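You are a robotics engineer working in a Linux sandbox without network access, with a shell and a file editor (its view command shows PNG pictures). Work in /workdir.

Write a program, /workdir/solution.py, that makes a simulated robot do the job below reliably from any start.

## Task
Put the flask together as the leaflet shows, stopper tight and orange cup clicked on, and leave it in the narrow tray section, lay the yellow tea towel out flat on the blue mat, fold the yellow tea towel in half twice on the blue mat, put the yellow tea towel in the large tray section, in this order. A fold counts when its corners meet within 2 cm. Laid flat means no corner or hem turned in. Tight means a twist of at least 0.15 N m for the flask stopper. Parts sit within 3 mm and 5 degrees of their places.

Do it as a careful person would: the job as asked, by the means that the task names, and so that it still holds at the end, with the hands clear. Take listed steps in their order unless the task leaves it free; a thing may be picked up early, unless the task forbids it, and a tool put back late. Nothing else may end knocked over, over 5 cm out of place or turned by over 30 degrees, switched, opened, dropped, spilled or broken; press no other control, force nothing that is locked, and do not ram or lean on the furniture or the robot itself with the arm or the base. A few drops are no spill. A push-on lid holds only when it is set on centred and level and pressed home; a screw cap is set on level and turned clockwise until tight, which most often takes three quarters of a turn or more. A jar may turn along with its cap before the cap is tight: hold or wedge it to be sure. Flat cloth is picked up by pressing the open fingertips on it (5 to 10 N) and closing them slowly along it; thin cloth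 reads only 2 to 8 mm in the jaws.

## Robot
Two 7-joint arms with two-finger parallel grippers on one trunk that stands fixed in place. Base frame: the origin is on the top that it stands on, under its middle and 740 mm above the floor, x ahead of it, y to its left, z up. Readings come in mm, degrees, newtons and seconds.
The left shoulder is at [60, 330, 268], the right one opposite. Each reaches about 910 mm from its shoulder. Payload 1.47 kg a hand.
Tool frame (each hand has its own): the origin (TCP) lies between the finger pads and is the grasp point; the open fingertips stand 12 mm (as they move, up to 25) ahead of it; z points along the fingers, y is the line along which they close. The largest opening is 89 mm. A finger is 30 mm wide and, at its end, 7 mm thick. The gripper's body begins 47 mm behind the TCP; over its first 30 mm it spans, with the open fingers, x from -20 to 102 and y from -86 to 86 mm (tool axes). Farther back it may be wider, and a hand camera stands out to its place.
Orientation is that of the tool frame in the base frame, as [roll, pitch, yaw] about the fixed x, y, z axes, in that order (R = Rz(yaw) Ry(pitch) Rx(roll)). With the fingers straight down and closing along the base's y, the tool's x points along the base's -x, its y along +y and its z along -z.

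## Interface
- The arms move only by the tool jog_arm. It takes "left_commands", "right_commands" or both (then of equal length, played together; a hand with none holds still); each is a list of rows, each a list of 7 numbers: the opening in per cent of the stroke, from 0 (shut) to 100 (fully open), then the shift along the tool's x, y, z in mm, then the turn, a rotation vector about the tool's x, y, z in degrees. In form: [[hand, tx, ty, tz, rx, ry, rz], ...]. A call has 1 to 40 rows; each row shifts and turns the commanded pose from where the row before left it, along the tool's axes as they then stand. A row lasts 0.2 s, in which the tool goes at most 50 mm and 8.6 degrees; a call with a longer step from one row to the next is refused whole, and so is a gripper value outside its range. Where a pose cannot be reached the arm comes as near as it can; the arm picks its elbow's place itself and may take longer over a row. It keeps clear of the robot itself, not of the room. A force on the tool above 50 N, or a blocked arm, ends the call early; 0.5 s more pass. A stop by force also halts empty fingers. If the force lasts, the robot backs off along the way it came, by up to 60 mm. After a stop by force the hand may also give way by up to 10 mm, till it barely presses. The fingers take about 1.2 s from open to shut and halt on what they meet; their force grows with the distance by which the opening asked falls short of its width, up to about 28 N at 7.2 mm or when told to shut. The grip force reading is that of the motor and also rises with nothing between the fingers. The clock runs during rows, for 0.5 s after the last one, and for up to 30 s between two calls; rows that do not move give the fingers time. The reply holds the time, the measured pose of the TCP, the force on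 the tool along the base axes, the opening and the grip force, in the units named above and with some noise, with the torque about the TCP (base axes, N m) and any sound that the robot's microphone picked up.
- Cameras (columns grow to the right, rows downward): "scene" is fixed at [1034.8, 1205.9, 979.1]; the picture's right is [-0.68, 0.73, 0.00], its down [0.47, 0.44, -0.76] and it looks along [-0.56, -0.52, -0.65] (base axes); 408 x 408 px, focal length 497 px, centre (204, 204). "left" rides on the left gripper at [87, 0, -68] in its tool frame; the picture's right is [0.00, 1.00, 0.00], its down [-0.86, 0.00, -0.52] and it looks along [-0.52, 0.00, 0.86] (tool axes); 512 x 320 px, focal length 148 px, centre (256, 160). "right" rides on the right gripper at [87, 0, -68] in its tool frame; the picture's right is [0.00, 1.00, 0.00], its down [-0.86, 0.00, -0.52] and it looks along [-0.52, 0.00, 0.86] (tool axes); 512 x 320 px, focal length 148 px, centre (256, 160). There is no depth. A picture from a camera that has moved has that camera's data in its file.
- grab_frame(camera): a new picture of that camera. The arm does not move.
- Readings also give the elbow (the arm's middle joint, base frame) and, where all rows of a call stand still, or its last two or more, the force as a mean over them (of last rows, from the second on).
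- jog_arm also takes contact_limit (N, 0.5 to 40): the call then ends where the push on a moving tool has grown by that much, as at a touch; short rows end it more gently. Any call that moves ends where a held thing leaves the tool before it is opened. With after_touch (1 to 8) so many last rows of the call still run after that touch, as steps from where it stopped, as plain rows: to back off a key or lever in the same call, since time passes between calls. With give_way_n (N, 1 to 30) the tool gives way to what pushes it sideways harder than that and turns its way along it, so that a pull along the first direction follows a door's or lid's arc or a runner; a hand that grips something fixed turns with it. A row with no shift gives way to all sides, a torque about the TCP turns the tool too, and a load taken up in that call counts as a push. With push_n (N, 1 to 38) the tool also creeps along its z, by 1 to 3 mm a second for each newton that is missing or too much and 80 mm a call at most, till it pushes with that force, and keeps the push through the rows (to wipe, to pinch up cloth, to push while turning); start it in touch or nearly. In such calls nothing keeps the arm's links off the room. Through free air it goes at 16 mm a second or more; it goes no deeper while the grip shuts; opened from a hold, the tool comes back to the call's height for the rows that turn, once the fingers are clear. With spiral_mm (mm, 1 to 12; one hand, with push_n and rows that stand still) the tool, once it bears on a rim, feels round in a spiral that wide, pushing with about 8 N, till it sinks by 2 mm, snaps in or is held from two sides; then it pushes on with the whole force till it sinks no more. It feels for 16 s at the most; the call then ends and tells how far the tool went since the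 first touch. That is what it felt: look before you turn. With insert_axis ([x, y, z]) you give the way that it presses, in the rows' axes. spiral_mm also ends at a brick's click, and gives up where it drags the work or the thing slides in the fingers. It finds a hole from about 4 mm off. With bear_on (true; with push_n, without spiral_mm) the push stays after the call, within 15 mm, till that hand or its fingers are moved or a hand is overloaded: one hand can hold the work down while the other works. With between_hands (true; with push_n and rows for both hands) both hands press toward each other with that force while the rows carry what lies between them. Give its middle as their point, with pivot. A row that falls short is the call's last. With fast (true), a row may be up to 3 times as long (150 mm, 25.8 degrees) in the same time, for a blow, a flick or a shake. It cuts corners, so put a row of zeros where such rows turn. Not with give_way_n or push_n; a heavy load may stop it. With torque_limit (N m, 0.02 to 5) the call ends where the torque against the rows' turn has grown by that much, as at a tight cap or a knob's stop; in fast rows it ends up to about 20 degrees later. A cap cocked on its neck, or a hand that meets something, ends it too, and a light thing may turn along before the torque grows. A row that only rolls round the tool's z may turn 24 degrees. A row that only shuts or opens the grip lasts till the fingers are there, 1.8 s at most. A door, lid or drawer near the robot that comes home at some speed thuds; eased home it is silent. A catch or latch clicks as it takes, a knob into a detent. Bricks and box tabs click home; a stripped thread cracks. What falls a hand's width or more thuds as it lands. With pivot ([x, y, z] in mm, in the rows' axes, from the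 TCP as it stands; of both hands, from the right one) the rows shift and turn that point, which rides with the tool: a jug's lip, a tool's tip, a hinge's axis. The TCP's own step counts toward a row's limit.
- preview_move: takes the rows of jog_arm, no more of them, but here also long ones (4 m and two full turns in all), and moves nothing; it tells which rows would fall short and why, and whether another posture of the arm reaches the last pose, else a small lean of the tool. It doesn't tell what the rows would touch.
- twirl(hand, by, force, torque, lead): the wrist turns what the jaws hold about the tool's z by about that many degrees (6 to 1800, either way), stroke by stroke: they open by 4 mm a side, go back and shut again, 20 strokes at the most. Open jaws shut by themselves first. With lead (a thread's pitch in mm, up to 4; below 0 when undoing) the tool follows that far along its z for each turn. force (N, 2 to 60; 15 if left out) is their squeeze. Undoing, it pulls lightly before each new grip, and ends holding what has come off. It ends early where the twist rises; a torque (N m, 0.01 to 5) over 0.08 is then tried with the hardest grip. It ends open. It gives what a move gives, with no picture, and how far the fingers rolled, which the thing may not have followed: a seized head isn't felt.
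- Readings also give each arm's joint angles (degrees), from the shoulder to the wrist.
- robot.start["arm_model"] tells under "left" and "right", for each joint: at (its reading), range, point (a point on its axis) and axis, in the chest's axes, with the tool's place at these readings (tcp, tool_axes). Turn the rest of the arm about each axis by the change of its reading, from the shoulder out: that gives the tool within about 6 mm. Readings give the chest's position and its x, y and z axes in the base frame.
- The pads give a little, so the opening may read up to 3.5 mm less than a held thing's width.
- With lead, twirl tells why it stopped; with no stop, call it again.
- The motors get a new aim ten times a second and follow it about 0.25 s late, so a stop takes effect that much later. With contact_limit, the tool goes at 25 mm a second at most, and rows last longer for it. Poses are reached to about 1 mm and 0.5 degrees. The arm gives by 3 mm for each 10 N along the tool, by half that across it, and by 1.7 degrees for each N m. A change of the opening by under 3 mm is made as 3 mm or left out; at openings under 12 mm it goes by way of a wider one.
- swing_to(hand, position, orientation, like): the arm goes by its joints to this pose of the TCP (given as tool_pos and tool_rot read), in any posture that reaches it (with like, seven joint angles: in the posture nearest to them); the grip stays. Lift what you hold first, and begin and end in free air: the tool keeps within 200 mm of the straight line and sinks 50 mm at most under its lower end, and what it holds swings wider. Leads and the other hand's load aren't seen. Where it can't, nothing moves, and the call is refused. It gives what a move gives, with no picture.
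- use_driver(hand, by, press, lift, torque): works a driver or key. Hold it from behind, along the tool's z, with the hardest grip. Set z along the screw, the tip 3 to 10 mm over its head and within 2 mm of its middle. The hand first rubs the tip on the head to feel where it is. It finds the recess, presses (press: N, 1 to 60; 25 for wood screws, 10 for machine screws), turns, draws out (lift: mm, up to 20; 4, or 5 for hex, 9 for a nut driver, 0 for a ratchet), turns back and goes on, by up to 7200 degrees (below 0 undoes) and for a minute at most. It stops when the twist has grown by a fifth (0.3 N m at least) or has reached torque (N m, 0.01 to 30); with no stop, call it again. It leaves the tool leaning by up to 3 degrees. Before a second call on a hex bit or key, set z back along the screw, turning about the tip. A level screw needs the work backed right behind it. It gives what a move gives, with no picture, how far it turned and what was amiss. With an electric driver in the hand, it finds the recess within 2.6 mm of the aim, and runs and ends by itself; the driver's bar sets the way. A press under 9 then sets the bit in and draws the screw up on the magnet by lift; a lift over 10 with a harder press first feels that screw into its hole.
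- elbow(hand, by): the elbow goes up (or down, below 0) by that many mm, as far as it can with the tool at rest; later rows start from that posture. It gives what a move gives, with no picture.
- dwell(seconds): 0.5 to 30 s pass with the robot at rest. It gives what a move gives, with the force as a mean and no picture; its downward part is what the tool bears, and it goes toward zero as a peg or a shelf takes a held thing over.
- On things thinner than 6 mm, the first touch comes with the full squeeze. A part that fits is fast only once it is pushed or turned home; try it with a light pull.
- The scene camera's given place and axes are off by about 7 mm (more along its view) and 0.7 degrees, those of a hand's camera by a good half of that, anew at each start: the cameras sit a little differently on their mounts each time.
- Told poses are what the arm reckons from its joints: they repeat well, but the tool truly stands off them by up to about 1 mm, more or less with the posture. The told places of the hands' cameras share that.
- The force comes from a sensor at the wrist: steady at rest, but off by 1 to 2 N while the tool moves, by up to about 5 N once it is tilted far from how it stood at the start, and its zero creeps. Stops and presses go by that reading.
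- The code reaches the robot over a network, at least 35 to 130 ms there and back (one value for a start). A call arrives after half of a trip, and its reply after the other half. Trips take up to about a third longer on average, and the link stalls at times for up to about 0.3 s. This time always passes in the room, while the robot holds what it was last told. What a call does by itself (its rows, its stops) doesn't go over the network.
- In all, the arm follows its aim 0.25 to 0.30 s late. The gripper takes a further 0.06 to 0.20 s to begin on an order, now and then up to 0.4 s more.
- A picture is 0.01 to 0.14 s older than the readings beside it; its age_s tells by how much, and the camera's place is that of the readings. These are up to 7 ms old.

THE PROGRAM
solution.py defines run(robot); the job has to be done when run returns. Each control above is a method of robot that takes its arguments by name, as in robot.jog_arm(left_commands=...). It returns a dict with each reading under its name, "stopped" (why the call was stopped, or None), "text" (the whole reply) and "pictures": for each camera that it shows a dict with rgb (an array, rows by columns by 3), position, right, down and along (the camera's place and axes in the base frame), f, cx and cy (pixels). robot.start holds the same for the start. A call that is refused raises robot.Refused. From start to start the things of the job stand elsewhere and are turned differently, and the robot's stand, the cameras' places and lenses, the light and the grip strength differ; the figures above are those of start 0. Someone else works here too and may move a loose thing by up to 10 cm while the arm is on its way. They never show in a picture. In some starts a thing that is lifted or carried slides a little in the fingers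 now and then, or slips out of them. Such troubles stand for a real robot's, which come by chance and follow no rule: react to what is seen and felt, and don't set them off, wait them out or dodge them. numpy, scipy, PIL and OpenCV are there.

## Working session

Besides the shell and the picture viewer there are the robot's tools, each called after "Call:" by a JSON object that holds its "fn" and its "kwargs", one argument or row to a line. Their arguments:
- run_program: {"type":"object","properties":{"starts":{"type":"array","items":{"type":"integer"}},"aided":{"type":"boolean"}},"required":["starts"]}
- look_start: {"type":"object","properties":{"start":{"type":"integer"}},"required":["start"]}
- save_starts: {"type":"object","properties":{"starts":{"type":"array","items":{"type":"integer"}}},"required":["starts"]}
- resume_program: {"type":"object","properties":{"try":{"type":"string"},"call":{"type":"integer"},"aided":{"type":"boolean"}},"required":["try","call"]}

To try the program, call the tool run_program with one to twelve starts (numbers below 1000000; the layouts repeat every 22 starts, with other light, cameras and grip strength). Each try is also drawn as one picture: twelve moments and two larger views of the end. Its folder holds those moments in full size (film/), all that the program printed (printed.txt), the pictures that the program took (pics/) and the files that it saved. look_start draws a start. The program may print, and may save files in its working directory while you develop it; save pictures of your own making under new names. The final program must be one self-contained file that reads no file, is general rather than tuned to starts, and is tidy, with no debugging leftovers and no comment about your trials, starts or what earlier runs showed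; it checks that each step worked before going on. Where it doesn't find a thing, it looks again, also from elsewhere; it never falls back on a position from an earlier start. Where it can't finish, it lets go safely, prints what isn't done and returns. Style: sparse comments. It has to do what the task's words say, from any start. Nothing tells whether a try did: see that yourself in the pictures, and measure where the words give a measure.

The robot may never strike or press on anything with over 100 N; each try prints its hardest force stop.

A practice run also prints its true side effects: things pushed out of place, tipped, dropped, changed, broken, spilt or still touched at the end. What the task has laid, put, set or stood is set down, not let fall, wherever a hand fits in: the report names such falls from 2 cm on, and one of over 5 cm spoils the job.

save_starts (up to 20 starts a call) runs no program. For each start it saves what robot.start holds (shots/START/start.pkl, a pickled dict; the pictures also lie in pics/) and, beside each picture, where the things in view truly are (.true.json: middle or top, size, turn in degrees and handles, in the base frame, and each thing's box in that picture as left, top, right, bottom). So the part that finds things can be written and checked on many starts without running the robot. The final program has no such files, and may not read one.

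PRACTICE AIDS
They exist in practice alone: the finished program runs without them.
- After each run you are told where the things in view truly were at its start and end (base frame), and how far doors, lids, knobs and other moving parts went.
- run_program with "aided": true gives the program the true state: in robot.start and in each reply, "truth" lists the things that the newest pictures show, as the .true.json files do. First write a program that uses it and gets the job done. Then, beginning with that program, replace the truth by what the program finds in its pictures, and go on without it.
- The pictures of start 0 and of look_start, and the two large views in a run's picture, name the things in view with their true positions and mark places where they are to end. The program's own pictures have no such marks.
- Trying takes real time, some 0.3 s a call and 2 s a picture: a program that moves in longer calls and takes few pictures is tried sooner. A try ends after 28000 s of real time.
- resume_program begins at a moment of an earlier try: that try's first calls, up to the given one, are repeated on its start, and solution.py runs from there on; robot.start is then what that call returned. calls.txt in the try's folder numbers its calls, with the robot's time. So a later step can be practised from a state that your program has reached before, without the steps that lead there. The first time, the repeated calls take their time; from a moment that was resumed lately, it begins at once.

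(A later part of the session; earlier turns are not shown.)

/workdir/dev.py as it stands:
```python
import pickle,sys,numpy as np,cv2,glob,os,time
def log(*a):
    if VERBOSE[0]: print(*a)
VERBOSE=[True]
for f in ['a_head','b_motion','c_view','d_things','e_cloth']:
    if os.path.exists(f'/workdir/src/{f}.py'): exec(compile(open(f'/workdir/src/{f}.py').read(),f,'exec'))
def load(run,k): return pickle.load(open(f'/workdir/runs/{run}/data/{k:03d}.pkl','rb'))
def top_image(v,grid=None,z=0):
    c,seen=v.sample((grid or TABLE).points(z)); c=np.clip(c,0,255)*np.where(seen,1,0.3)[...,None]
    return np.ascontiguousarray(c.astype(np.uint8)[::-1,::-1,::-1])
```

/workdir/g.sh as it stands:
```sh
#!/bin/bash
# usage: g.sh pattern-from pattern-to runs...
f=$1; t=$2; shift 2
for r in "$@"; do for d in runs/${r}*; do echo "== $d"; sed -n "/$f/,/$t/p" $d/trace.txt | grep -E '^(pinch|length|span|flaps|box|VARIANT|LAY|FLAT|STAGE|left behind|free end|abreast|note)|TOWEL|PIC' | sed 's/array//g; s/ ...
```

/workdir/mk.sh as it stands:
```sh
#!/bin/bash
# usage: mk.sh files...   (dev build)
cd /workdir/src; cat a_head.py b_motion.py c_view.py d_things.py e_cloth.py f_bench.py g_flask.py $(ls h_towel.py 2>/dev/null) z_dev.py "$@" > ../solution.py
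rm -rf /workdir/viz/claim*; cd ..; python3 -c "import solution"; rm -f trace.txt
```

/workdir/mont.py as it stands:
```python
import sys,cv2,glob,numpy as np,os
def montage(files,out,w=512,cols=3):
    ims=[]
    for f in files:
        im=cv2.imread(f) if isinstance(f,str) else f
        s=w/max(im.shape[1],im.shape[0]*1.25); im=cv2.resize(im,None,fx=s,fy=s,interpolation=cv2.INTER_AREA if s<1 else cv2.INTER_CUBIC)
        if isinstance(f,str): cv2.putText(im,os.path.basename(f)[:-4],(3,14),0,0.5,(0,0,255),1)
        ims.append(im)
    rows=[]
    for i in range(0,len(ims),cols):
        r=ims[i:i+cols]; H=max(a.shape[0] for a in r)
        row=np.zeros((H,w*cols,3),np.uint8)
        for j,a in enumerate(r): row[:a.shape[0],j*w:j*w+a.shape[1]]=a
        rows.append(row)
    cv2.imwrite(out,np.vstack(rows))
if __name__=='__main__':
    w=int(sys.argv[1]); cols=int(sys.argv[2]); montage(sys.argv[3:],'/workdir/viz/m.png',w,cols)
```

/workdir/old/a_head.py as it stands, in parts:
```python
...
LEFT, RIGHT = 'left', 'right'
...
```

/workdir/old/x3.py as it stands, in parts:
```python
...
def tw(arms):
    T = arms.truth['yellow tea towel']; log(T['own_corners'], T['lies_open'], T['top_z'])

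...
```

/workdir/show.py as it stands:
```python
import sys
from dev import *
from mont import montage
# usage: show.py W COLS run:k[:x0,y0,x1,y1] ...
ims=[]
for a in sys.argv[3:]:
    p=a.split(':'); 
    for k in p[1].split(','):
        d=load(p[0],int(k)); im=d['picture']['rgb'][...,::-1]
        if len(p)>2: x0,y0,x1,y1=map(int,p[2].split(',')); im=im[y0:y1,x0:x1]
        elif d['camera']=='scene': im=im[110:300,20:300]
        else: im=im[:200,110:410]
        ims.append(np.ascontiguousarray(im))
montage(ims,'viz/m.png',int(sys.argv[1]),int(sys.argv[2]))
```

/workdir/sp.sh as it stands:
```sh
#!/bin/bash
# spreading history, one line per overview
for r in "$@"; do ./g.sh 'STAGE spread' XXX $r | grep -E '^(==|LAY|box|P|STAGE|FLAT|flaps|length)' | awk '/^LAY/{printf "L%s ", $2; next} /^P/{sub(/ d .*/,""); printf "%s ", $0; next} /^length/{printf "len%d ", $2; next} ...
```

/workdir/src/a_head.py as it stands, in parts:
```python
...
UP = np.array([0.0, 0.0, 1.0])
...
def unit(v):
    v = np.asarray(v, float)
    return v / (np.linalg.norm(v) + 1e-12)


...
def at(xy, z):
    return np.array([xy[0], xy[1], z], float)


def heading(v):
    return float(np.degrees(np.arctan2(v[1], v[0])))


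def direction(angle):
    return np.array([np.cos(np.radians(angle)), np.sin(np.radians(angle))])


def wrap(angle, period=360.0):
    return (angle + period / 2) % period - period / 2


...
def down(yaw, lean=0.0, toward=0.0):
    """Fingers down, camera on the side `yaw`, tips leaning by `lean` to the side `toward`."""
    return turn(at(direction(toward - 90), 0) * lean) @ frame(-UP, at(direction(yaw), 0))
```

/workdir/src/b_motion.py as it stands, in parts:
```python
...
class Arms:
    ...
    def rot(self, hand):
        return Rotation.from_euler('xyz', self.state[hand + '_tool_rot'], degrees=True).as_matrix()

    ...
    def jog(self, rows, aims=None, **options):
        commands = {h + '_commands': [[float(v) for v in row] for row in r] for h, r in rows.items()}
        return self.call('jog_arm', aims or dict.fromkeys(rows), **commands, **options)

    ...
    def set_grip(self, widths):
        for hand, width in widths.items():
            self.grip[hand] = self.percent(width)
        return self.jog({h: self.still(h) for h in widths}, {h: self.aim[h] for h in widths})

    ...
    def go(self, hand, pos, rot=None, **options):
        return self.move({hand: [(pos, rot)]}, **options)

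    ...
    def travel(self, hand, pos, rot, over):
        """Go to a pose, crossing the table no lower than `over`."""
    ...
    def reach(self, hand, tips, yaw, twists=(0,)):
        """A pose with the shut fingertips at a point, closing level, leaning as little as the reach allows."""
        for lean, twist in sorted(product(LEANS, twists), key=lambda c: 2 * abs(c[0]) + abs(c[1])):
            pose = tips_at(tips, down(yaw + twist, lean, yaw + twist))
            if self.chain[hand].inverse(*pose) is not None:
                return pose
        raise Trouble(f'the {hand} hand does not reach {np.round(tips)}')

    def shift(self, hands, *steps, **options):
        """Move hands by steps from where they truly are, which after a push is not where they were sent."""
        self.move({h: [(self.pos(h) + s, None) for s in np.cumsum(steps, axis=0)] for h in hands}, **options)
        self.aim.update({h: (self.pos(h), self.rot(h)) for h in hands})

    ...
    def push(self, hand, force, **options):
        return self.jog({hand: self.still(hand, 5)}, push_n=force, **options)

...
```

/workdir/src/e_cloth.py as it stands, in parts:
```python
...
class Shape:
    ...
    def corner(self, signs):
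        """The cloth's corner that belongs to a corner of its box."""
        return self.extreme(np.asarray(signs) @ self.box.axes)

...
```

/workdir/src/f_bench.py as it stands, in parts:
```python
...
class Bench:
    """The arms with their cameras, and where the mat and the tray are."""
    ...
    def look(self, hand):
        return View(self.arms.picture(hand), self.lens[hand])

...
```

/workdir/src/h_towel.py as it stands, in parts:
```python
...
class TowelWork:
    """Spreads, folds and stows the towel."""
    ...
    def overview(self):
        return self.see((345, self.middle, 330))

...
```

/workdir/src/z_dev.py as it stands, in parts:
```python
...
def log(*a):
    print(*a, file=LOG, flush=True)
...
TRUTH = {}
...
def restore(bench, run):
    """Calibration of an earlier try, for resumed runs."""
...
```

View /workdir/viz/m.png

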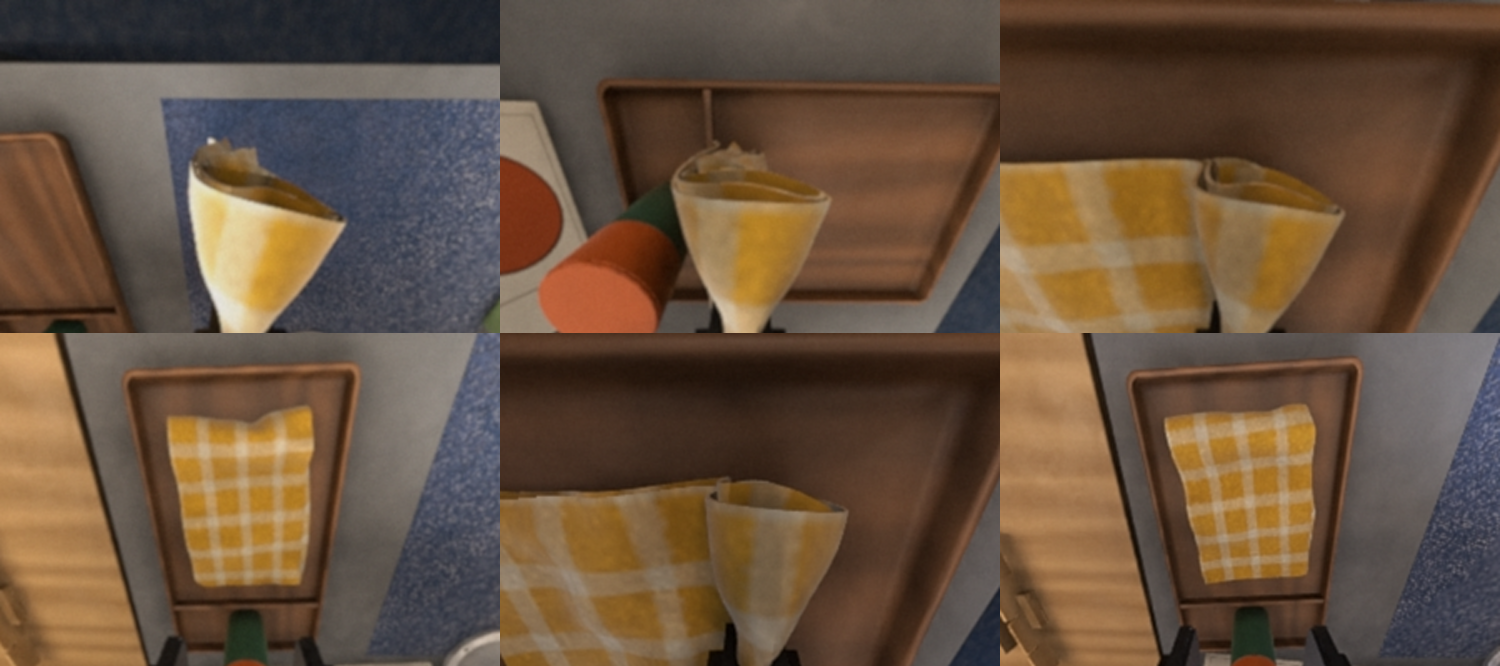

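```bash
cd /workdir; ./sp.sh 045_start23 045_start24 045_start25 045_start30 045_start27 045_start29 045_start32 045_start26 | grep -vE 'STAGE (fold|stow)' | awk '/FLAT/{skip=1} /^==/{skip=0} !skip' | sed 's/.*\(len[0-9]* \|flaps[0-9.]* \)\(L1 .*\)/\2/' | cut -c1-150
```

```text
== runs/045_start23
STAGE spread
P27 324 290 2 247 247 6 317 298 38 418 430 2 0.24 62 | 307 341 193 246 -9 0.26 23 55 52 14
P28 408 147 2 357 241 5 210 416 19 309 438 6 0.36 30 | 303 357 179 465 34 0.39 18 65 84 44
len466 P29 237 60 6 457 191 3 285 500 2 342 466 7 0.61 24 | 322 295 254 469 4 0.65 7 12 86 83
L1 P30 234 134 13 499 75 4 364 461 2 450 392 2 0.55 32 | 364 285 270 456 0 0.58 53 132 6 4
P31 422 221 2 248 149 10 309 460 5 172 429 5 0.46 54 | 290 379 237 420 17 0.49 8 41 15 108
len441 P32 215 492 20 270 340 24 340 226 6 385 200 14 0.32 48 | 289 358 155 399 43 0.34 38 84 16 15
len399 P33 354 242 2 320 205 5 167 419 8 165 484 16 0.33 41 | 277 386 161 364 30 0.36 22 34 19 23
len369 P34 290 366 32 216 415 13 364 118 6 393 162 6 0.34 46 | 327 339 163 442 22 0.36 22 27 74 82
len441 P35 418 134 6 378 223 4 161 566 1 261 333 7 0.39 27 | 290 353 142 500 17 0.40 59 6 12 82
len509 P36 217 30 7 412 216 2 205 561 1 422 409 2 0.58 20 | 303 296 237 538 1 0.62 11 10 141 110
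L1 P37 488 72 1 253 83 13 222 517 2 505 499 -6 0.89 21 | 356 295 295 442 -3 0.92 36 8 7 13
L-1 P38 440 65 3 155 82 12 167 507 2 434 503 2 0.96 18 | 297 287 298 447 -1 1.01 12 14 5 15
L1 P39 499 69 1 226 77 14 222 508 4 498 500 2 0.94 16 | 357 287 288 448 0 0.98 12 10 4 5
L-1 P40 450 69 2 174 87 29 168 500 2 436 507 2 0.95 29 | 300 286 300 445 1 0.99 6 16 6 11
L1 P41 500 67 1 227 76 18 223 504 5 498 498 3 0.94 18 | 358 284 286 450 0 0.98 10 9 1 3
L-1 P42 438 60 2 166 90 30 170 500 2 438 499 2 0.95 30 | 297 282 296 444 -1 0.98 4 15 6 11
L1 P43 500 70 2 226 81 22 222 507 5 498 500 2 0.93 22 | 357 285 287 453 0 0.98 11 11 3 5
P44 214 529 50 305 297 7 352 77 12 311 254 2 0.43 50 | 309 330 164 518 14 0.46 31 8 65 102
len519 P45 220 568 27 399 406 20 207 59 5 407 195 17 0.55 28 | 297 319 225 528 -2 0.58 19 6 99 125
L1 P46 504 490 1 427 260 2 241 30 9 498 75 12 0.5 29 | 445 219 235 538 -28 0.51 13 25 101 135
P47 137 542 11 291 354 25 343 104 13 327 192 3 0.34 37 | 289 357 155 513 21 0.35 18 4 56 101
len513 P48 227 545 1 360 403 15 218 36 15 406 192 8 0.47 30 | 306 289 201 502 0 0.49 9 7 95 126
L1 P49 228 506 3 504 469 2 536 95 -10 294 86 2 0.84 21 | 374 299 287 443 5 0.87 28 12 9 35
L-1 P50 172 502 2 445 484 15 434 53 6 187 75 10 0.93 26 | 303 280 292 456 -1 0.98 9 4 9 17
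L1 == runs/045_start24
STAGE spread
P27 256 375 2 186 320 2 237 408 27 278 554 2 0.26 58 | 227 418 175 272 5 0.29 32 43 47 21
P28 345 230 33 446 205 2 279 350 6 215 527 19 0.51 37 | 345 396 239 414 11 0.54 24 25 41 137
len434 P29 212 387 2 211 553 26 339 200 3 421 162 2 0.42 46 | 326 361 188 465 40 0.44 49 95 32 31
len465 P30 444 470 3 178 582 2 276 191 2 251 90 2 0.62 41 | 223 341 286 441 -26 0.67 168 9 11 7
L1 P31 471 551 2 223 534 6 281 106 2 482 121 1 0.85 29 | 365 328 275 442 3 0.88 34 6 5 3
L-1 P32 456 546 2 166 541 9 165 114 4 453 110 2 0.99 17 | 309 330 302 444 0 1.02 11 18 13 8
L1 P33 474 548 1 222 552 5 219 116 2 493 117 1 0.93 27 | 353 336 284 447 1 0.93 13 9 3 9
L-1 P34 449 553 2 169 549 11 169 117 4 454 120 2 0.97 16 | 310 338 294 448 1 1.00 7 13 13 11
L1 P35 484 547 3 228 548 14 219 114 2 496 115 1 0.94 29 | 355 337 286 445 1 0.93 11 12 2 13
L-1 P36 454 546 2 175 545 13 167 117 3 450 110 2 0.97 16 | 311 331 299 447 -1 1.01 13 14 9 11
L1 P37 494 550 1 229 554 15 217 121 2 494 120 1 0.92 28 | 355 336 286 456 0 0.94 18 7 6 10
P38 451 268 28 345 142 4 421 425 2 245 543 28 0.51 41 | 321 367 245 453 15 0.56 46 52 71 104
len452 P39 282 346 3 222 539 41 266 195 2 439 206 3 0.43 48 | 274 374 183 444 22 0.44 42 71 5 46
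len447 P40 363 228 5 465 247 11 241 364 49 232 549 39 0.42 49 | 285 400 190 448 28 0.45 36 77 7 51
len451 P41 242 338 2 177 573 12 353 219 4 437 211 4 0.47 39 | 312 393 188 454 45 0.49 46 93 35 26
len455 P42 356 215 6 459 310 21 202 504 17 200 528 22 0.44 49 | 306 421 182 400 38 0.46 7 57 11 37
len411 P43 356 215 6 459 310 21 202 504 17 200 528 22 0.44 49 | 306 421 182 401 38 0.46 7 57 11 38
P44 477 284 2 365 210 2 288 586 2 217 614 1 0.47 44 | 299 423 176 437 30 0.51 20 30 8 42
len438 P45 352 431 2 257 538 23 359 307 21 319 213 14 0.34 50 | 270 407 175 405 13 0.39 38 19 60 81
len407 P46 371 290 2 300 152 4 285 421 13 225 600 14 0.39 44 | 287 386 200 469 15 0.43 15 58 107 75
len473 P47 411 242 3 236 101 2 368 449 2 180 551 4 0.54 31 | 292 334 232 485 1 0.59 22 3 103 99
L1 P48 505 129 3 266 123 20 406 334 14 461 536 3 0.45 33 | 377 330 258 420 0 0.46 6 151 4 25
P49 290 282 10 455 292 8 158 425 17 191 546 17 0.48 36 | 299 426 208 455 41 0.52 84 86 20 41
len457 P50 187 411 2 236 548 12 387 261 5 419 314 2 0.4 53 | 319 422 420 183 -38 0.43 67 19 51 42
len413 P51 352 219 2 380 259 2 240 498 22 282 502 13 0.36 49 | 288 422 154 437 32 0.40 15 54 20 46
len438 P52 197 479 14 217 534 14 357 248 2 345 278 9 0.33 49 | 309 437 142 400 36 0.36 23 36 10 30
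len399 P53 427 254 16 405 274 26 197 495 24 290 442 9 0.33 40 | 309 406 147 423 39 0.34 56 45 41 17
len424 P54 427 254 16 405 274 26 197 495 24 290 442 9 0.33 40 | 310 406 147 422 40 0.34 54 46 43 16
P55 213 589 52 342 400 4 539 255 -34 318 253 2 0.43 52 | 317 384 191 472 45 0.45 92 110 21 17
len472 P56 439 231 2 330 303 16 253 510 14 322 438 13 0.39 39 | 304 402 164 435 34 0.42 66 50 43 27
len431 P57 218 573 43 274 371 35 402 132 6 339 302 2 0.38 45 | 330 377 177 493 32 0.39 10 60 99 61
len498 P58 163 590 13 359 464 2 220 97 10 386 274 7 0.5 32 | 285 362 222 515 5 0.54 8 7 125 118
L1 P59 496 533 15 249 511 17 244 85 6 509 141 -5 0.92 17 | 369 316 294 440 2 0.94 11 25 34 8
L-1 == runs/045_start25
STAGE spread
P27 264 341 2 176 303 2 242 359 56 319 497 3 0.24 60 | 231 384 193 236 -3 0.28 23 34 47 13
P28 268 340 2 176 303 2 261 549 10 432 524 4 0.4 56 | 287 413 205 364 -34 0.42 32 29 66 11
len331 P29 260 454 2 231 524 2 353 282 2 372 195 2 0.35 61 | 311 401 136 415 33 0.37 4 48 22 42
len420 P30 353 230 4 361 187 11 316 362 9 219 527 31 0.37 38 | 317 395 196 438 20 0.40 8 32 93 96
len437 P31 262 444 22 247 548 13 352 252 10 369 297 7 0.38 43 | 279 410 175 390 12 0.41 15 22 54 75
len388 P32 309 275 5 371 257 2 297 502 17 302 554 2 0.34 42 | 263 420 146 439 17 0.38 13 27 31 57
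len440 P33 309 275 5 371 257 2 297 502 17 302 554 2 0.34 42 | 263 420 147 439 17 0.38 13 27 31 58
P34 367 291 2 391 265 2 299 491 18 283 500 22 0.32 51 | 280 422 143 403 15 0.35 11 20 8 64
len407 P35 360 337 3 241 559 10 513 276 0 408 127 2 0.47 39 | 300 334 240 445 45 0.51 34 155 30 7
len481 P36 384 419 10 233 584 18 423 266 8 223 105 2 0.53 28 | 301 349 253 499 -4 0.58 35 12 121 155
L1 P37 470 295 2 482 532 21 503 135 3 219 132 2 0.54 31 | 358 334 282 422 -1 0.57 7 186 4 10
P38 197 395 14 226 547 48 361 272 5 446 239 4 0.4 48 | 295 402 179 436 33 0.43 58 64 36 44
len436 P39 386 178 9 463 204 2 361 298 5 221 538 25 0.42 36 | 319 336 199 461 44 0.45 72 120 21 14
len460 P40 185 481 11 326 508 2 367 296 2 432 260 2 0.32 39 | 301 412 141 415 30 0.33 27 44 12 39
len417 P41 351 240 21 402 233 18 287 391 27 238 516 25 0.43 36 | 275 386 206 407 40 0.46 62 107 20 23
len410 P42 183 551 19 212 572 21 335 233 5 346 251 2 0.37 52 | 288 396 154 423 27 0.39 38 43 19 35
len423 P43 183 551 19 212 572 21 335 233 5 346 251 2 0.37 52 | 289 396 153 423 27 0.39 37 43 19 36
P44 268 583 2 212 584 33 317 267 40 342 221 6 0.33 46 | 270 416 138 422 21 0.36 11 41 16 43
len421 P45 334 175 13 413 144 16 392 352 44 219 566 18 0.41 44 | 288 338 197 473 33 0.45 63 112 17 24
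len478 P46 435 262 11 217 82 2 406 437 21 198 590 12 0.55 28 | 310 340 245 516 1 0.59 15 4 124 133
L1 P47 507 127 0 229 113 2 436 298 2 466 544 20 0.52 33 | 351 323 287 438 3 0.54 15 192 11 11
P48 372 299 2 423 237 2 268 415 15 189 576 24 0.43 42 | 308 416 166 468 26 0.46 40 42 24 55
len470 P49 381 239 3 218 132 11 413 478 17 194 591 2 0.53 29 | 297 361 237 496 2 0.59 10 7 115 94
L1 P50 287 103 8 484 144 1 480 558 1 224 532 2 0.84 29 | 374 335 270 450 6 0.87 16 15 25 5
L-1 P51 158 122 12 432 130 18 450 554 6 164 550 2 0.97 18 | 305 337 302 442 0 1.00 1 6 18 8
L1 P52 229 109 8 494 136 11 499 549 1 223 546 2 0.94 20 | 364 328 287 448 1 0.98 6 6 24 10
L-1 P53 158 122 11 431 132 12 449 553 9 172 551 3 0.95 17 | 307 336 298 445 -1 1.00 1 5 17 9
L1 P54 235 104 7 499 140 11 500 549 1 223 541 2 0.93 20 | 365 329 285 448 2 0.97 4 10 23 9
L-1 P55 159 120 10 433 138 12 435 560 4 151 548 3 0.95 17 | 300 339 296 446 1 1.00 6 4 16 10
L1 P56 222 112 8 493 128 9 497 547 1 223 548 2 0.94 16 | 358 330 289 448 1 0.98 5 10 13 11
P57 180 611 25 344 407 4 533 236 -1 296 207 11 0.5 29 | 292 375 237 533 44 0.53 102 140 29 25
len533 P58 455 192 2 310 211 11 260 546 6 257 444 2 0.34 37 | 306 383 149 452 20 0.35 44 31 3 66
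len461 P59 232 515 21 310 442 10 371 280 9 259 330 2 0.43 37 | 274 413 179 417 37 0.45 46 78 33 22
len418 P60 364 140 8 379 221 14 220 557 8 303 386 15 0.44 44 | 278 352 203 455 31 0.46 45 104 43 28
len464 P61 191 604 45 335 419 12 514 271 -60 284 225 15 0.5 45 | 354 444 268 456 16 0.52 25 4 28 180
len504 == runs/045_start30
STAGE spread
P34 320 323 2 236 297 5 300 359 50 376 514 3 0.27 85 | 291 408 195 282 -16 0.32 30 47 43 43
P35 260 463 2 220 540 2 386 271 2 308 267 3 0.29 60 | 264 418 143 371 18 0.33 13 51 7 34
len371 P36 347 108 14 405 212 14 306 554 14 344 376 19 0.38 37 | 309 347 162 465 5 0.40 61 18 48 55
len461 P37 228 628 6 363 429 32 365 199 3 386 319 2 0.37 42 | 296 412 159 470 14 0.39 35 26 53 70
len470 P38 206 605 7 416 406 5 243 76 5 403 282 2 0.61 17 | 309 343 233 537 1 0.64 31 7 119 150
L1 P39 220 570 2 490 530 1 502 134 12 267 175 18 0.88 20 | 357 351 290 442 0 0.91 45 6 1 34
L-1 P40 173 536 2 432 532 6 439 99 2 188 141 16 0.89 26 | 298 321 288 446 0 0.96 18 17 6 14
L1 P41 223 557 2 502 550 1 510 120 -5 257 160 5 0.97 16 | 364 338 296 444 0 1.0 33 6 7 11
L-1 P42 176 533 2 437 527 2 422 90 2 179 142 24 0.92 28 | 292 313 291 448 0 0.98 15 14 12 9
L1 P43 223 549 2 500 546 1 507 121 -2 263 150 7 0.92 25 | 360 332 287 442 1 0.95 32 7 6 4
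L-1 P44 166 549 2 435 535 2 409 99 2 167 156 20 0.87 22 | 287 326 287 445 -3 0.93 23 5 10 10
L1 P45 209 543 2 488 550 1 506 128 -4 260 146 7 0.93 24 | 352 333 288 443 2 0.95 34 9 7 5
P46 363 148 11 423 290 33 276 567 13 347 444 17 0.4 36 | 307 385 181 462 27 0.42 16 59 82 46
len466 P47 213 100 16 413 264 21 264 556 14 363 462 17 0.53 41 | 299 349 223 486 1 0.57 5 12 107 93
L1 P48 235 127 20 510 153 11 510 480 13 433 339 4 0.44 42 | 445 273 242 490 -31 0.46 8 14 115 145
P49 487 286 1 323 370 3 195 574 9 188 481 4 0.43 58 | 309 430 172 450 43 0.44 83 53 34 33
len442 P50 191 524 29 292 395 14 421 279 32 301 287 13 0.34 52 | 281 422 166 404 43 0.37 35 76 48 24
len406 P51 428 290 7 287 354 13 215 516 49 219 522 27 0.33 61 | 295 448 181 386 21 0.36 80 26 9 64
len402 P52 236 513 29 286 412 4 328 243 31 326 297 32 0.36 44 | 284 424 183 391 40 0.38 21 87 36 29
len390 P53 319 233 16 368 359 2 185 471 55 177 559 8 0.28 55 | 276 444 164 404 32 0.31 3 32 73 62
len406 P54 319 233 16 368 359 2 185 471 55 177 559 8 0.28 55 | 276 444 164 404 32 0.31 3 32 72 62
P55 166 609 2 318 515 2 489 216 1 303 274 11 0.41 30 | 296 398 174 515 34 0.42 86 69 13 37
len516 P56 194 613 1 414 452 2 233 92 2 324 239 3 0.5 35 | 300 356 233 523 2 0.54 30 7 132 117
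L1 P57 207 536 2 489 537 1 509 124 8 321 156 17 0.78 28 | 358 330 288 432 3 0.81 77 4 4 9
L-1 P58 161 527 2 444 532 2 451 99 6 196 131 26 0.95 26 | 303 318 302 440 0 0.99 25 14 3 11
L1 == runs/045_start27
STAGE spread
P41 318 351 2 250 287 3 298 381 40 339 512 2 0.25 59 | 282 400 183 253 11 0.27 25 59 46 21
P42 405 223 2 385 132 2 346 342 15 239 549 34 0.4 45 | 318 358 197 475 9 0.43 44 21 49 111
len482 P43 355 207 4 339 112 2 389 411 5 224 577 36 0.55 36 | 305 353 230 486 0 0.60 31 4 59 95
L1 P44 440 243 2 392 154 14 495 555 7 223 475 25 0.55 36 | 417 343 232 433 29 0.49 35 4 104 53
P45 321 513 4 289 454 23 310 281 7 343 243 2 0.3 42 | 290 420 146 397 27 0.33 27 41 17 59
len397 P46 353 240 11 377 254 2 251 537 18 235 542 21 0.28 52 | 260 412 122 407 19 0.32 23 25 13 17
len407 P47 246 588 23 249 582 5 362 266 2 329 276 2 0.27 52 | 252 413 114 415 19 0.30 21 29 24 14
len415 P48 381 257 2 347 224 4 283 538 14 232 470 30 0.35 48 | 291 419 168 400 30 0.38 26 59 30 39
len406 P49 279 343 10 210 532 9 297 198 3 449 203 10 0.47 31 | 342 399 216 441 16 0.48 34 18 41 120
len456 P50 279 343 10 210 532 9 297 198 3 449 203 10 0.47 31 | 342 399 216 442 16 0.49 34 19 42 118
P51 306 374 2 236 577 2 457 244 2 406 133 3 0.46 52 | 303 354 189 495 25 0.50 64 74 51 52
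len495 P52 355 453 2 235 596 2 418 272 2 217 99 16 0.53 37 | 299 355 231 525 4 0.60 4 30 117 124
L1 P53 295 560 2 485 535 2 484 110 3 236 137 21 0.81 30 | 364 335 247 445 -6 0.73 6 26 17 35
L-1 P54 173 551 2 453 551 2 453 120 2 168 127 23 0.95 23 | 308 335 305 444 0 1.01 1 8 12 10
L1 P55 226 555 2 504 539 0 496 121 6 229 121 19 0.92 20 | 358 334 289 448 -1 0.94 8 8 11 13
L-1 P56 170 548 2 451 533 2 435 102 2 146 118 9 0.97 14 | 300 325 302 449 -3 1.02 5 6 9 14
L1 P57 222 554 2 507 542 0 494 117 6 221 118 2 0.93 18 | 362 334 294 446 0 0.95 9 7 16 11
L-1 P58 173 550 2 452 538 3 441 106 2 152 129 17 0.97 17 | 303 325 303 452 -3 1.01 9 3 11 14
== runs/045_start29
STAGE spread
P27 329 278 2 247 232 2 202 308 2 369 470 2 0.3 63 | 280 339 200 266 0 0.32 41 62 40 8
P28 306 158 21 401 165 8 342 341 18 223 527 56 0.48 56 | 297 364 214 432 7 0.53 14 16 24 129
len456 P29 392 330 28 232 531 31 428 170 14 311 64 2 0.43 38 | 317 321 196 492 11 0.47 31 28 65 106
len492 P30 405 350 2 212 556 25 405 208 2 212 51 10 0.57 34 | 295 298 252 517 -6 0.63 45 5 116 150
flaps1 P31 405 350 2 212 556 25 405 208 2 212 51 10 0.57 34 | 295 300 252 517 -6 0.63 44 5 116 151
P32 340 339 15 191 545 29 341 153 9 433 147 2 0.43 33 | 296 344 181 501 40 0.46 46 98 24 28
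len504 P33 411 400 3 206 519 3 210 122 2 207 46 2 0.51 36 | 229 266 241 465 -22 0.54 129 4 34 29
L1 P34 493 496 1 219 478 8 317 67 17 480 94 15 0.77 33 | 373 282 285 436 5 0.79 46 5 35 8
L-1 P35 450 496 2 168 496 4 164 67 13 435 75 15 0.97 16 | 307 281 302 446 -2 1.00 4 3 18 13
L1 P36 502 493 5 221 502 4 227 67 11 486 82 15 0.89 29 | 356 283 286 444 -1 0.90 10 3 18 4
L-1 P37 452 497 2 169 498 4 166 69 16 436 75 10 0.97 16 | 307 282 300 444 -1 1.00 2 2 14 11
L1 P38 502 497 6 220 502 5 226 68 14 483 84 13 0.9 29 | 356 284 289 448 -1 0.91 8 3 31 6
L-1 P39 450 502 2 168 499 4 163 69 11 438 81 9 0.95 17 | 305 284 301 444 -1 0.99 3 7 18 9
L1 P40 499 501 6 223 503 5 223 67 11 484 85 14 0.9 29 | 359 286 284 450 0 0.89 4 4 30 4
P41 492 151 6 266 149 14 224 479 31 308 325 14 0.48 31 | 293 309 225 474 31 0.51 81 96 17 37
len474 P42 235 76 10 396 238 2 200 502 33 267 373 6 0.4 35 | 294 321 209 490 3 0.44 13 20 109 118
L1 P43 218 80 5 477 108 1 448 458 2 276 496 16 0.81 51 | 352 295 275 436 0 0.83 4 43 12 32
L-1 P44 157 73 10 450 86 2 429 509 16 172 484 15 0.92 29 | 299 293 301 448 0 0.99 3 14 13 14
== runs/045_start32
STAGE spread
P27 337 298 2 254 252 2 164 336 2 371 480 2 0.32 58 | 286 342 234 247 13 0.34 48 48 50 8
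P28 317 157 37 433 143 2 310 330 3 191 481 9 0.5 37 | 329 343 236 430 10 0.55 15 15 36 134
len456 P29 200 384 2 187 470 4 434 228 2 399 230 2 0.32 53 | 287 363 152 394 26 0.36 6 40 9 48
len399 P30 359 169 19 364 208 2 285 448 18 289 466 18 0.29 53 | 282 358 132 415 14 0.32 48 16 30 48
len417 P31 205 601 3 259 355 17 330 105 5 348 286 2 0.39 29 | 263 357 160 513 9 0.43 67 31 36 71
len515 P32 196 565 7 424 390 12 211 30 12 407 224 9 0.59 16 | 304 302 242 542 1 0.63 14 7 147 126
L1 P33 204 497 4 490 502 3 499 74 4 271 86 2 0.9 20 | 355 290 297 442 3 0.94 41 7 10 27
L-1 P34 160 497 7 449 485 4 433 49 6 188 75 4 0.93 28 | 302 276 296 452 0 0.99 13 4 16 13
L1 P35 209 495 2 493 499 4 505 69 2 224 62 2 0.97 16 | 358 281 299 448 2 1.01 8 7 30 11
L-1 P36 173 502 2 450 494 5 436 56 6 195 69 3 0.93 18 | 301 283 298 452 -1 1.0 16 6 12 12
L1 P37 208 503 2 493 498 4 492 64 2 205 70 2 0.96 16 | 347 285 294 446 0 0.96 13 6 24 6
L-1 P38 167 500 4 450 496 5 442 58 4 150 72 7 0.97 16 | 300 281 305 449 -1 1.03 6 10 7 8
== runs/045_start26
STAGE spread
P27 337 373 2 264 321 2 177 522 2 395 544 2 0.32 55 | 300 423 222 253 7 0.34 36 8 58 14
P28 441 104 2 368 216 2 226 576 19 320 392 2 0.46 36 | 324 328 165 505 26 0.48 41 62 52 44
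len505 P29 224 101 11 397 272 2 200 629 11 414 464 4 0.55 28 | 304 361 222 528 2 0.58 3 12 125 114
L1 P30 517 135 -6 255 145 16 225 566 8 511 549 3 0.94 16 | 367 351 296 442 1 0.98 20 5 4 17
L-1 P31 437 98 2 173 133 27 165 545 4 453 531 7 0.96 27 | 304 323 295 444 -2 0.99 14 8 6 11
L1 P32 508 125 -5 238 132 23 223 558 3 485 546 1 0.91 27 | 363 340 292 445 1 0.94 9 13 8 15
L-1 P33 437 110 2 161 129 17 162 556 5 450 544 7 0.97 17 | 299 334 298 446 -1 1.01 11 12 8 10
```

```bash
cd /workdir; python3 t_mask.py 520 3 045_start23:38,40,42 045_start29:39 045_start30:44 045_start25:51; grep -E 'PIC (38|40|42) ' runs/045_start23/trace.txt
```

```text
  PIC 38 left call 343
  PIC 40 left call 384
  PIC 42 left call 425
```

View /workdir/viz/m.png

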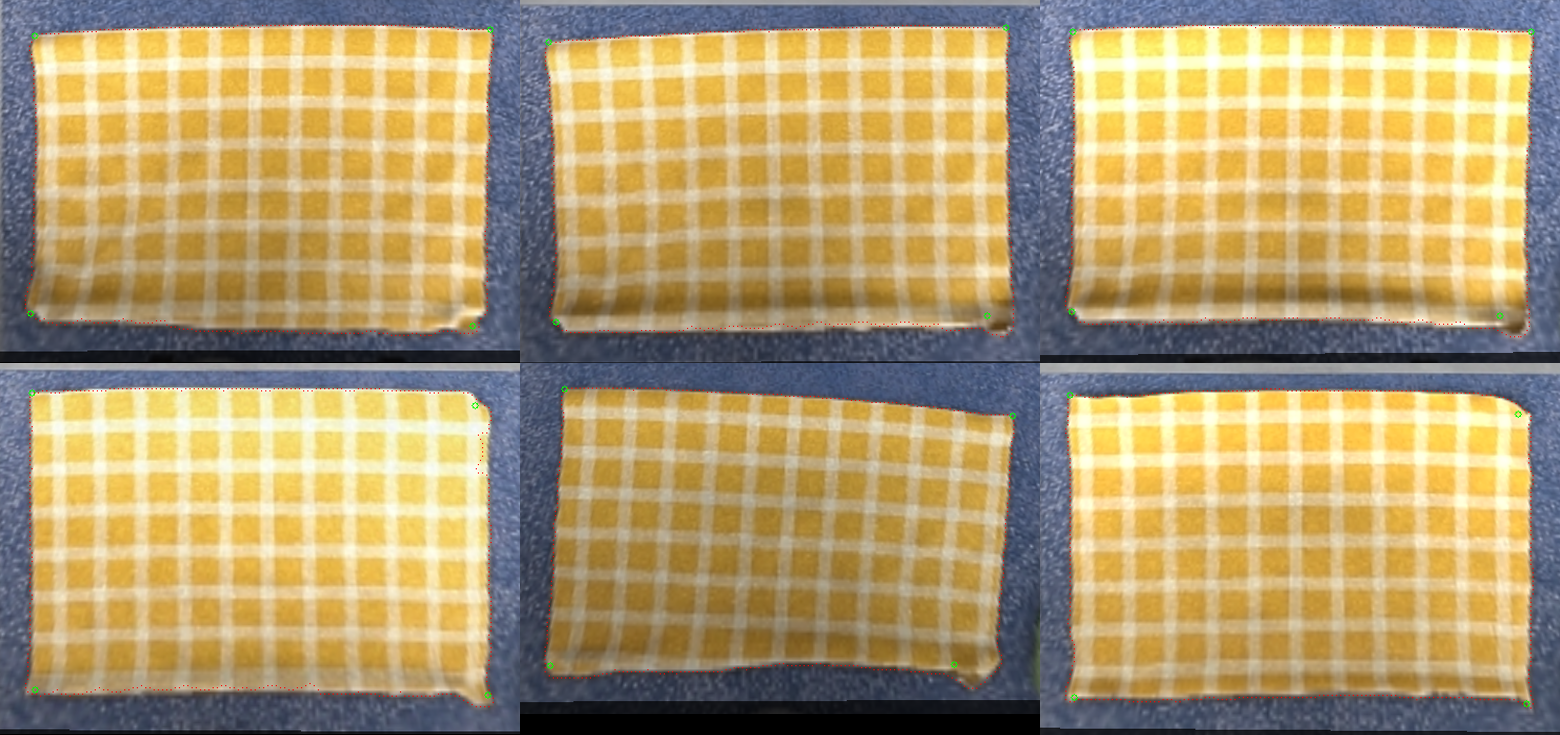

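```bash
cd /workdir; cat src/x3.py | head -20; cat > src/x1.py <<'EOF'


def true_corners():
    return np.array(TRUTH['yellow tea towel']['own_corners'])


def run(robot):
    bench = Bench(robot)
    restore(bench, '045_start23')
    arms = bench.arms
    w = TowelWork(bench)
    shape = w.overview()
    c = shape.corner((-1, -1))
    log('note corner', c, true_corners()[1])
    out = unit((-1, -1))

    def peek():
        for yaw in (0, -90):
            arms.travel(LEFT, at(c + direction(yaw) * 30 - (0, 0), 75), down(yaw), over=75)
            bench.look(LEFT); tw()
    c = np.array([175.0, 80.0]) + (40, 30)
    arms.set_grip({LEFT: 89})
    arms.travel(LEFT, *arms.reach(LEFT, at(c, 70), -45), over=130)
    bench.look(LEFT); tw()
    arms.travel(LEFT, *arms.reach(LEFT, at(c, 70), -90), over=130)
    bench.look(LEFT); tw()
    arms.set_grip({LEFT: 0})
    k = true_corners()[1][:2]
    for start, end, force in [((50, 45), (-15, -25), 0), ((50, 45), (-15, -25), 3), ((10, 5), (10, 5), 15), ((50, 0), (-25, 0), 3), ((5, 50), (5, -30), 3)]:
        a, b = k + start, k + end
        yaw = -45 if start == end else wrap(heading(b - a) + 90, 180)
        arms.travel(LEFT, *arms.reach(LEFT, at(a, 40), yaw), over=60)
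        arms.go(LEFT, *arms.reach(LEFT, at(a, 4.5), yaw), step=8)
        if force:
            arms.push(LEFT, force)
        rows = [[0, *(arms.rot(LEFT).T @ at(b - a, 0) / 10), 0, 0, 0]] * 10
        arms.jog({LEFT: rows}, **(dict(push_n=force) if force else {}))
        arms.shift([LEFT], UP * 50)
        arms.travel(LEFT, *arms.reach(LEFT, at(c, 70), -90), over=70)
        log('note', start, end, force)
        bench.look(LEFT); tw()
    w.overview()
EOF
./mk.sh x1.py
```

```text
def run(robot):
    bench = Bench(robot); arms = bench.arms
    restore(bench, '011_start2')
    v = claim()
    work = TowelWork(bench)
    for bite, lean, force in [((74, 6, 8), (74, 6, 8), (64, 6, 8)), ((74, 11, 10), (74, 11, 10), (64, 11, 10)), ((24, 12, 10), (24, 12, 10))][v]:
        log('VARIANT bite', bite, lean, force)
        shape = work.see((350, 370, 210), 10)
        if shape.area > 0.3 * TOWEL.prod() or abs(shape.box.size[1] - 220) > 15: return
        along = -shape.box.axes[1]
        hem = shape.box.corner((0, -1)) - along * FRINGE
        rot = down(shape.box.yaw, -lean, heading(along))
        grasp = work.hem_grasp(hem, along, rot, bite)
        arms.travel(LEFT, grasp.pose[0] + UP * 50, grasp.pose[1], over=110)
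        work.pinch({LEFT: grasp}, force, rows=6)
        def snap():
            bench.look(LEFT); tw(); log('note', arms.width(LEFT))
        def lead(marks, step=25):
            arms.move({LEFT: [tips_at(at(hem - along * u, z), down(0)) for u, z in marks]}, step, hold=1)
```

Call:
{"fn": "resume_program", "kwargs": {
  "try": "045_start23",
  "call": 384,
  "aided": true
}}

```text
start 23: the program ran to its end; ended at 908 s after 46 calls; force stops 3, the hardest at 50 N; side effects: none; picture: runs/046_start23/film.png
truly, at the start (base frame, mm): narrow tray section top [153.0, 777.0, 6.0], turned 89.0 degrees; flask body middle [123.0, 606.0, 68.0], turned -93.0 degrees; tea strainer middle [488.0, 498.0, 21.0], turned 26.0 degrees; white cup middle [411.0, 600.0, 20.0], turned 16.0 degrees; flask stopper middle [303.0, 589.0, 16.0], turned 112.0 degrees; orange cup middle [205.0, 606.0, 26.0], turned 107.0 degrees; yellow tea towel middle [307.0, 326.0, 22.0], its own corners [[324.0, 290.0, 2.0], [247.0, 247.0, 6.0], [317.0, 298.0, 38.0], [418.0, 430.0, 2.0]], 24% lying open; blue mat top [267.0, 277.0, 1.0], turned 90.0 degrees; large tray section top [322.0, 773.0, 6.0], turned 89.0 degrees; flask leaflet middle [-40.0, 652.0, 133.0], turned 89.0 degrees; green shorts middle [281.0, -122.0, 30.0], its own corners (two of the hem, then the upper outer ends) [[232.0, -80.0, 1.0], [252.0, -188.0, 1.0], [270.0, -208.0, 35.0], [178.0, -118.0, 2.0]], the middle of its top edge [308.0, -204.0, 49.0], 23% lying open; picnic tray middle [280.0, 774.0, 14.0], turned 89.0 degrees
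truly, at the end (base frame, mm): narrow tray section top [153.0, 777.0, 6.0], turned 89.0 degrees; flask body middle [155.0, 777.0, 74.0], turned -105.0 degrees; orange cup middle [155.0, 777.0, 144.0], turned 50.0 degrees; yellow tea towel middle [193.0, 158.0, 8.0], its own corners [[304.0, -14.0, 9.0], [101.0, 26.0, 13.0], [112.0, 391.0, 4.0], [369.0, 301.0, 2.0]], 66% lying open; blue mat top [267.0, 277.0, 1.0], turned 90.0 degrees; large tray section top [322.0, 773.0, 6.0], turned 89.0 degrees; green shorts middle [281.0, -122.0, 30.0], its own corners (two of the hem, then the upper outer ends) [[232.0, -80.0, 1.0], [252.0, -188.0, 1.0], [270.0, -208.0, 35.0], [178.0, -118.0, 2.0]], the middle of its top edge [308.0, -204.0, 49.0], 23% lying open
```

```bash
cd /workdir; ./g.sh PIC XXX 046_start23; grep -E "stopped|force" runs/046_start23/trace.txt | cut -c1-260 | head; python3 show.py 500 3 046_start23:2,3,4,5,6,7:130,20,390,260
```

```text
== runs/046_start23
P1 TOWEL 450 69 2 174 87 29 168 500 2 436 507 2 0.95 29.0 d 277 515 413 438 495 268
box 300 287 300 446 1 0.99 6 19 6 12
note corner 160 64 174 87 29.
P2 TOWEL 450 69 2 174 87 29 168 500 2 436 507 2 0.95 29.0 d 277 515 413 438 495 268
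P3 TOWEL 450 69 2 174 87 29 168 500 2 436 507 2 0.95 29.0 d 277 515 413 438 495 268
note 50 45 -15 -25 0
P4 TOWEL 407 20 2 120 31 12 131 459 2 408 458 2 0.98 18.0 d 287 519 428 438 515 277
note 50 45 -15 -25 3
P5 TOWEL 338 -43 8 104 25 14 108 404 2 379 378 2 0.84 28.0 d 244 503 379 423 447 272
note 10 5 10 5 15
P6 TOWEL 338 -43 8 104 25 14 108 404 2 379 378 2 0.84 28.0 d 244 503 379 423 447 272
note 50 0 -25 0 3
P7 TOWEL 299 -14 13 102 26 14 107 404 3 375 329 2 0.69 38.0 d 201 460 378 351 408 278
note 5 50 5 -30 3
P8 TOWEL 304 -14 9 101 26 13 112 391 4 369 301 2 0.66 42.0 d 207 448 365 322 384 272
P9 TOWEL 304 -14 9 101 26 13 112 391 4 369 301 2 0.66 42.0 d 207 448 365 322 384 272
box 213 177 254 379 -12 0.56 54 1 13 27
  [25|880.3|1698] jog_arm {'push_n': 15} L p[183.8,91.8,27.6] r[-180,0,-45] F[-1.7,0.5,0.3] M0.0 w0.0 g22 q[60,-11,2,169,1,22,17] ['stopped in row 3 (left hand): the force on the tool passed its limit at 50 N (the readings are from after the stop); the command
  [26|881.3|1702] jog_arm {'push_n': 15} L p[184.2,91.3,26.5] r[-180,0,-45] F[-1.6,1.4,5.7] M-0.01 w0.0 g22 q[60,-10,2,169,1,21,17] ['stopped in row 3 (left hand): the force on the tool passed its limit at 50 N (the readings are from after the stop); the comma
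```

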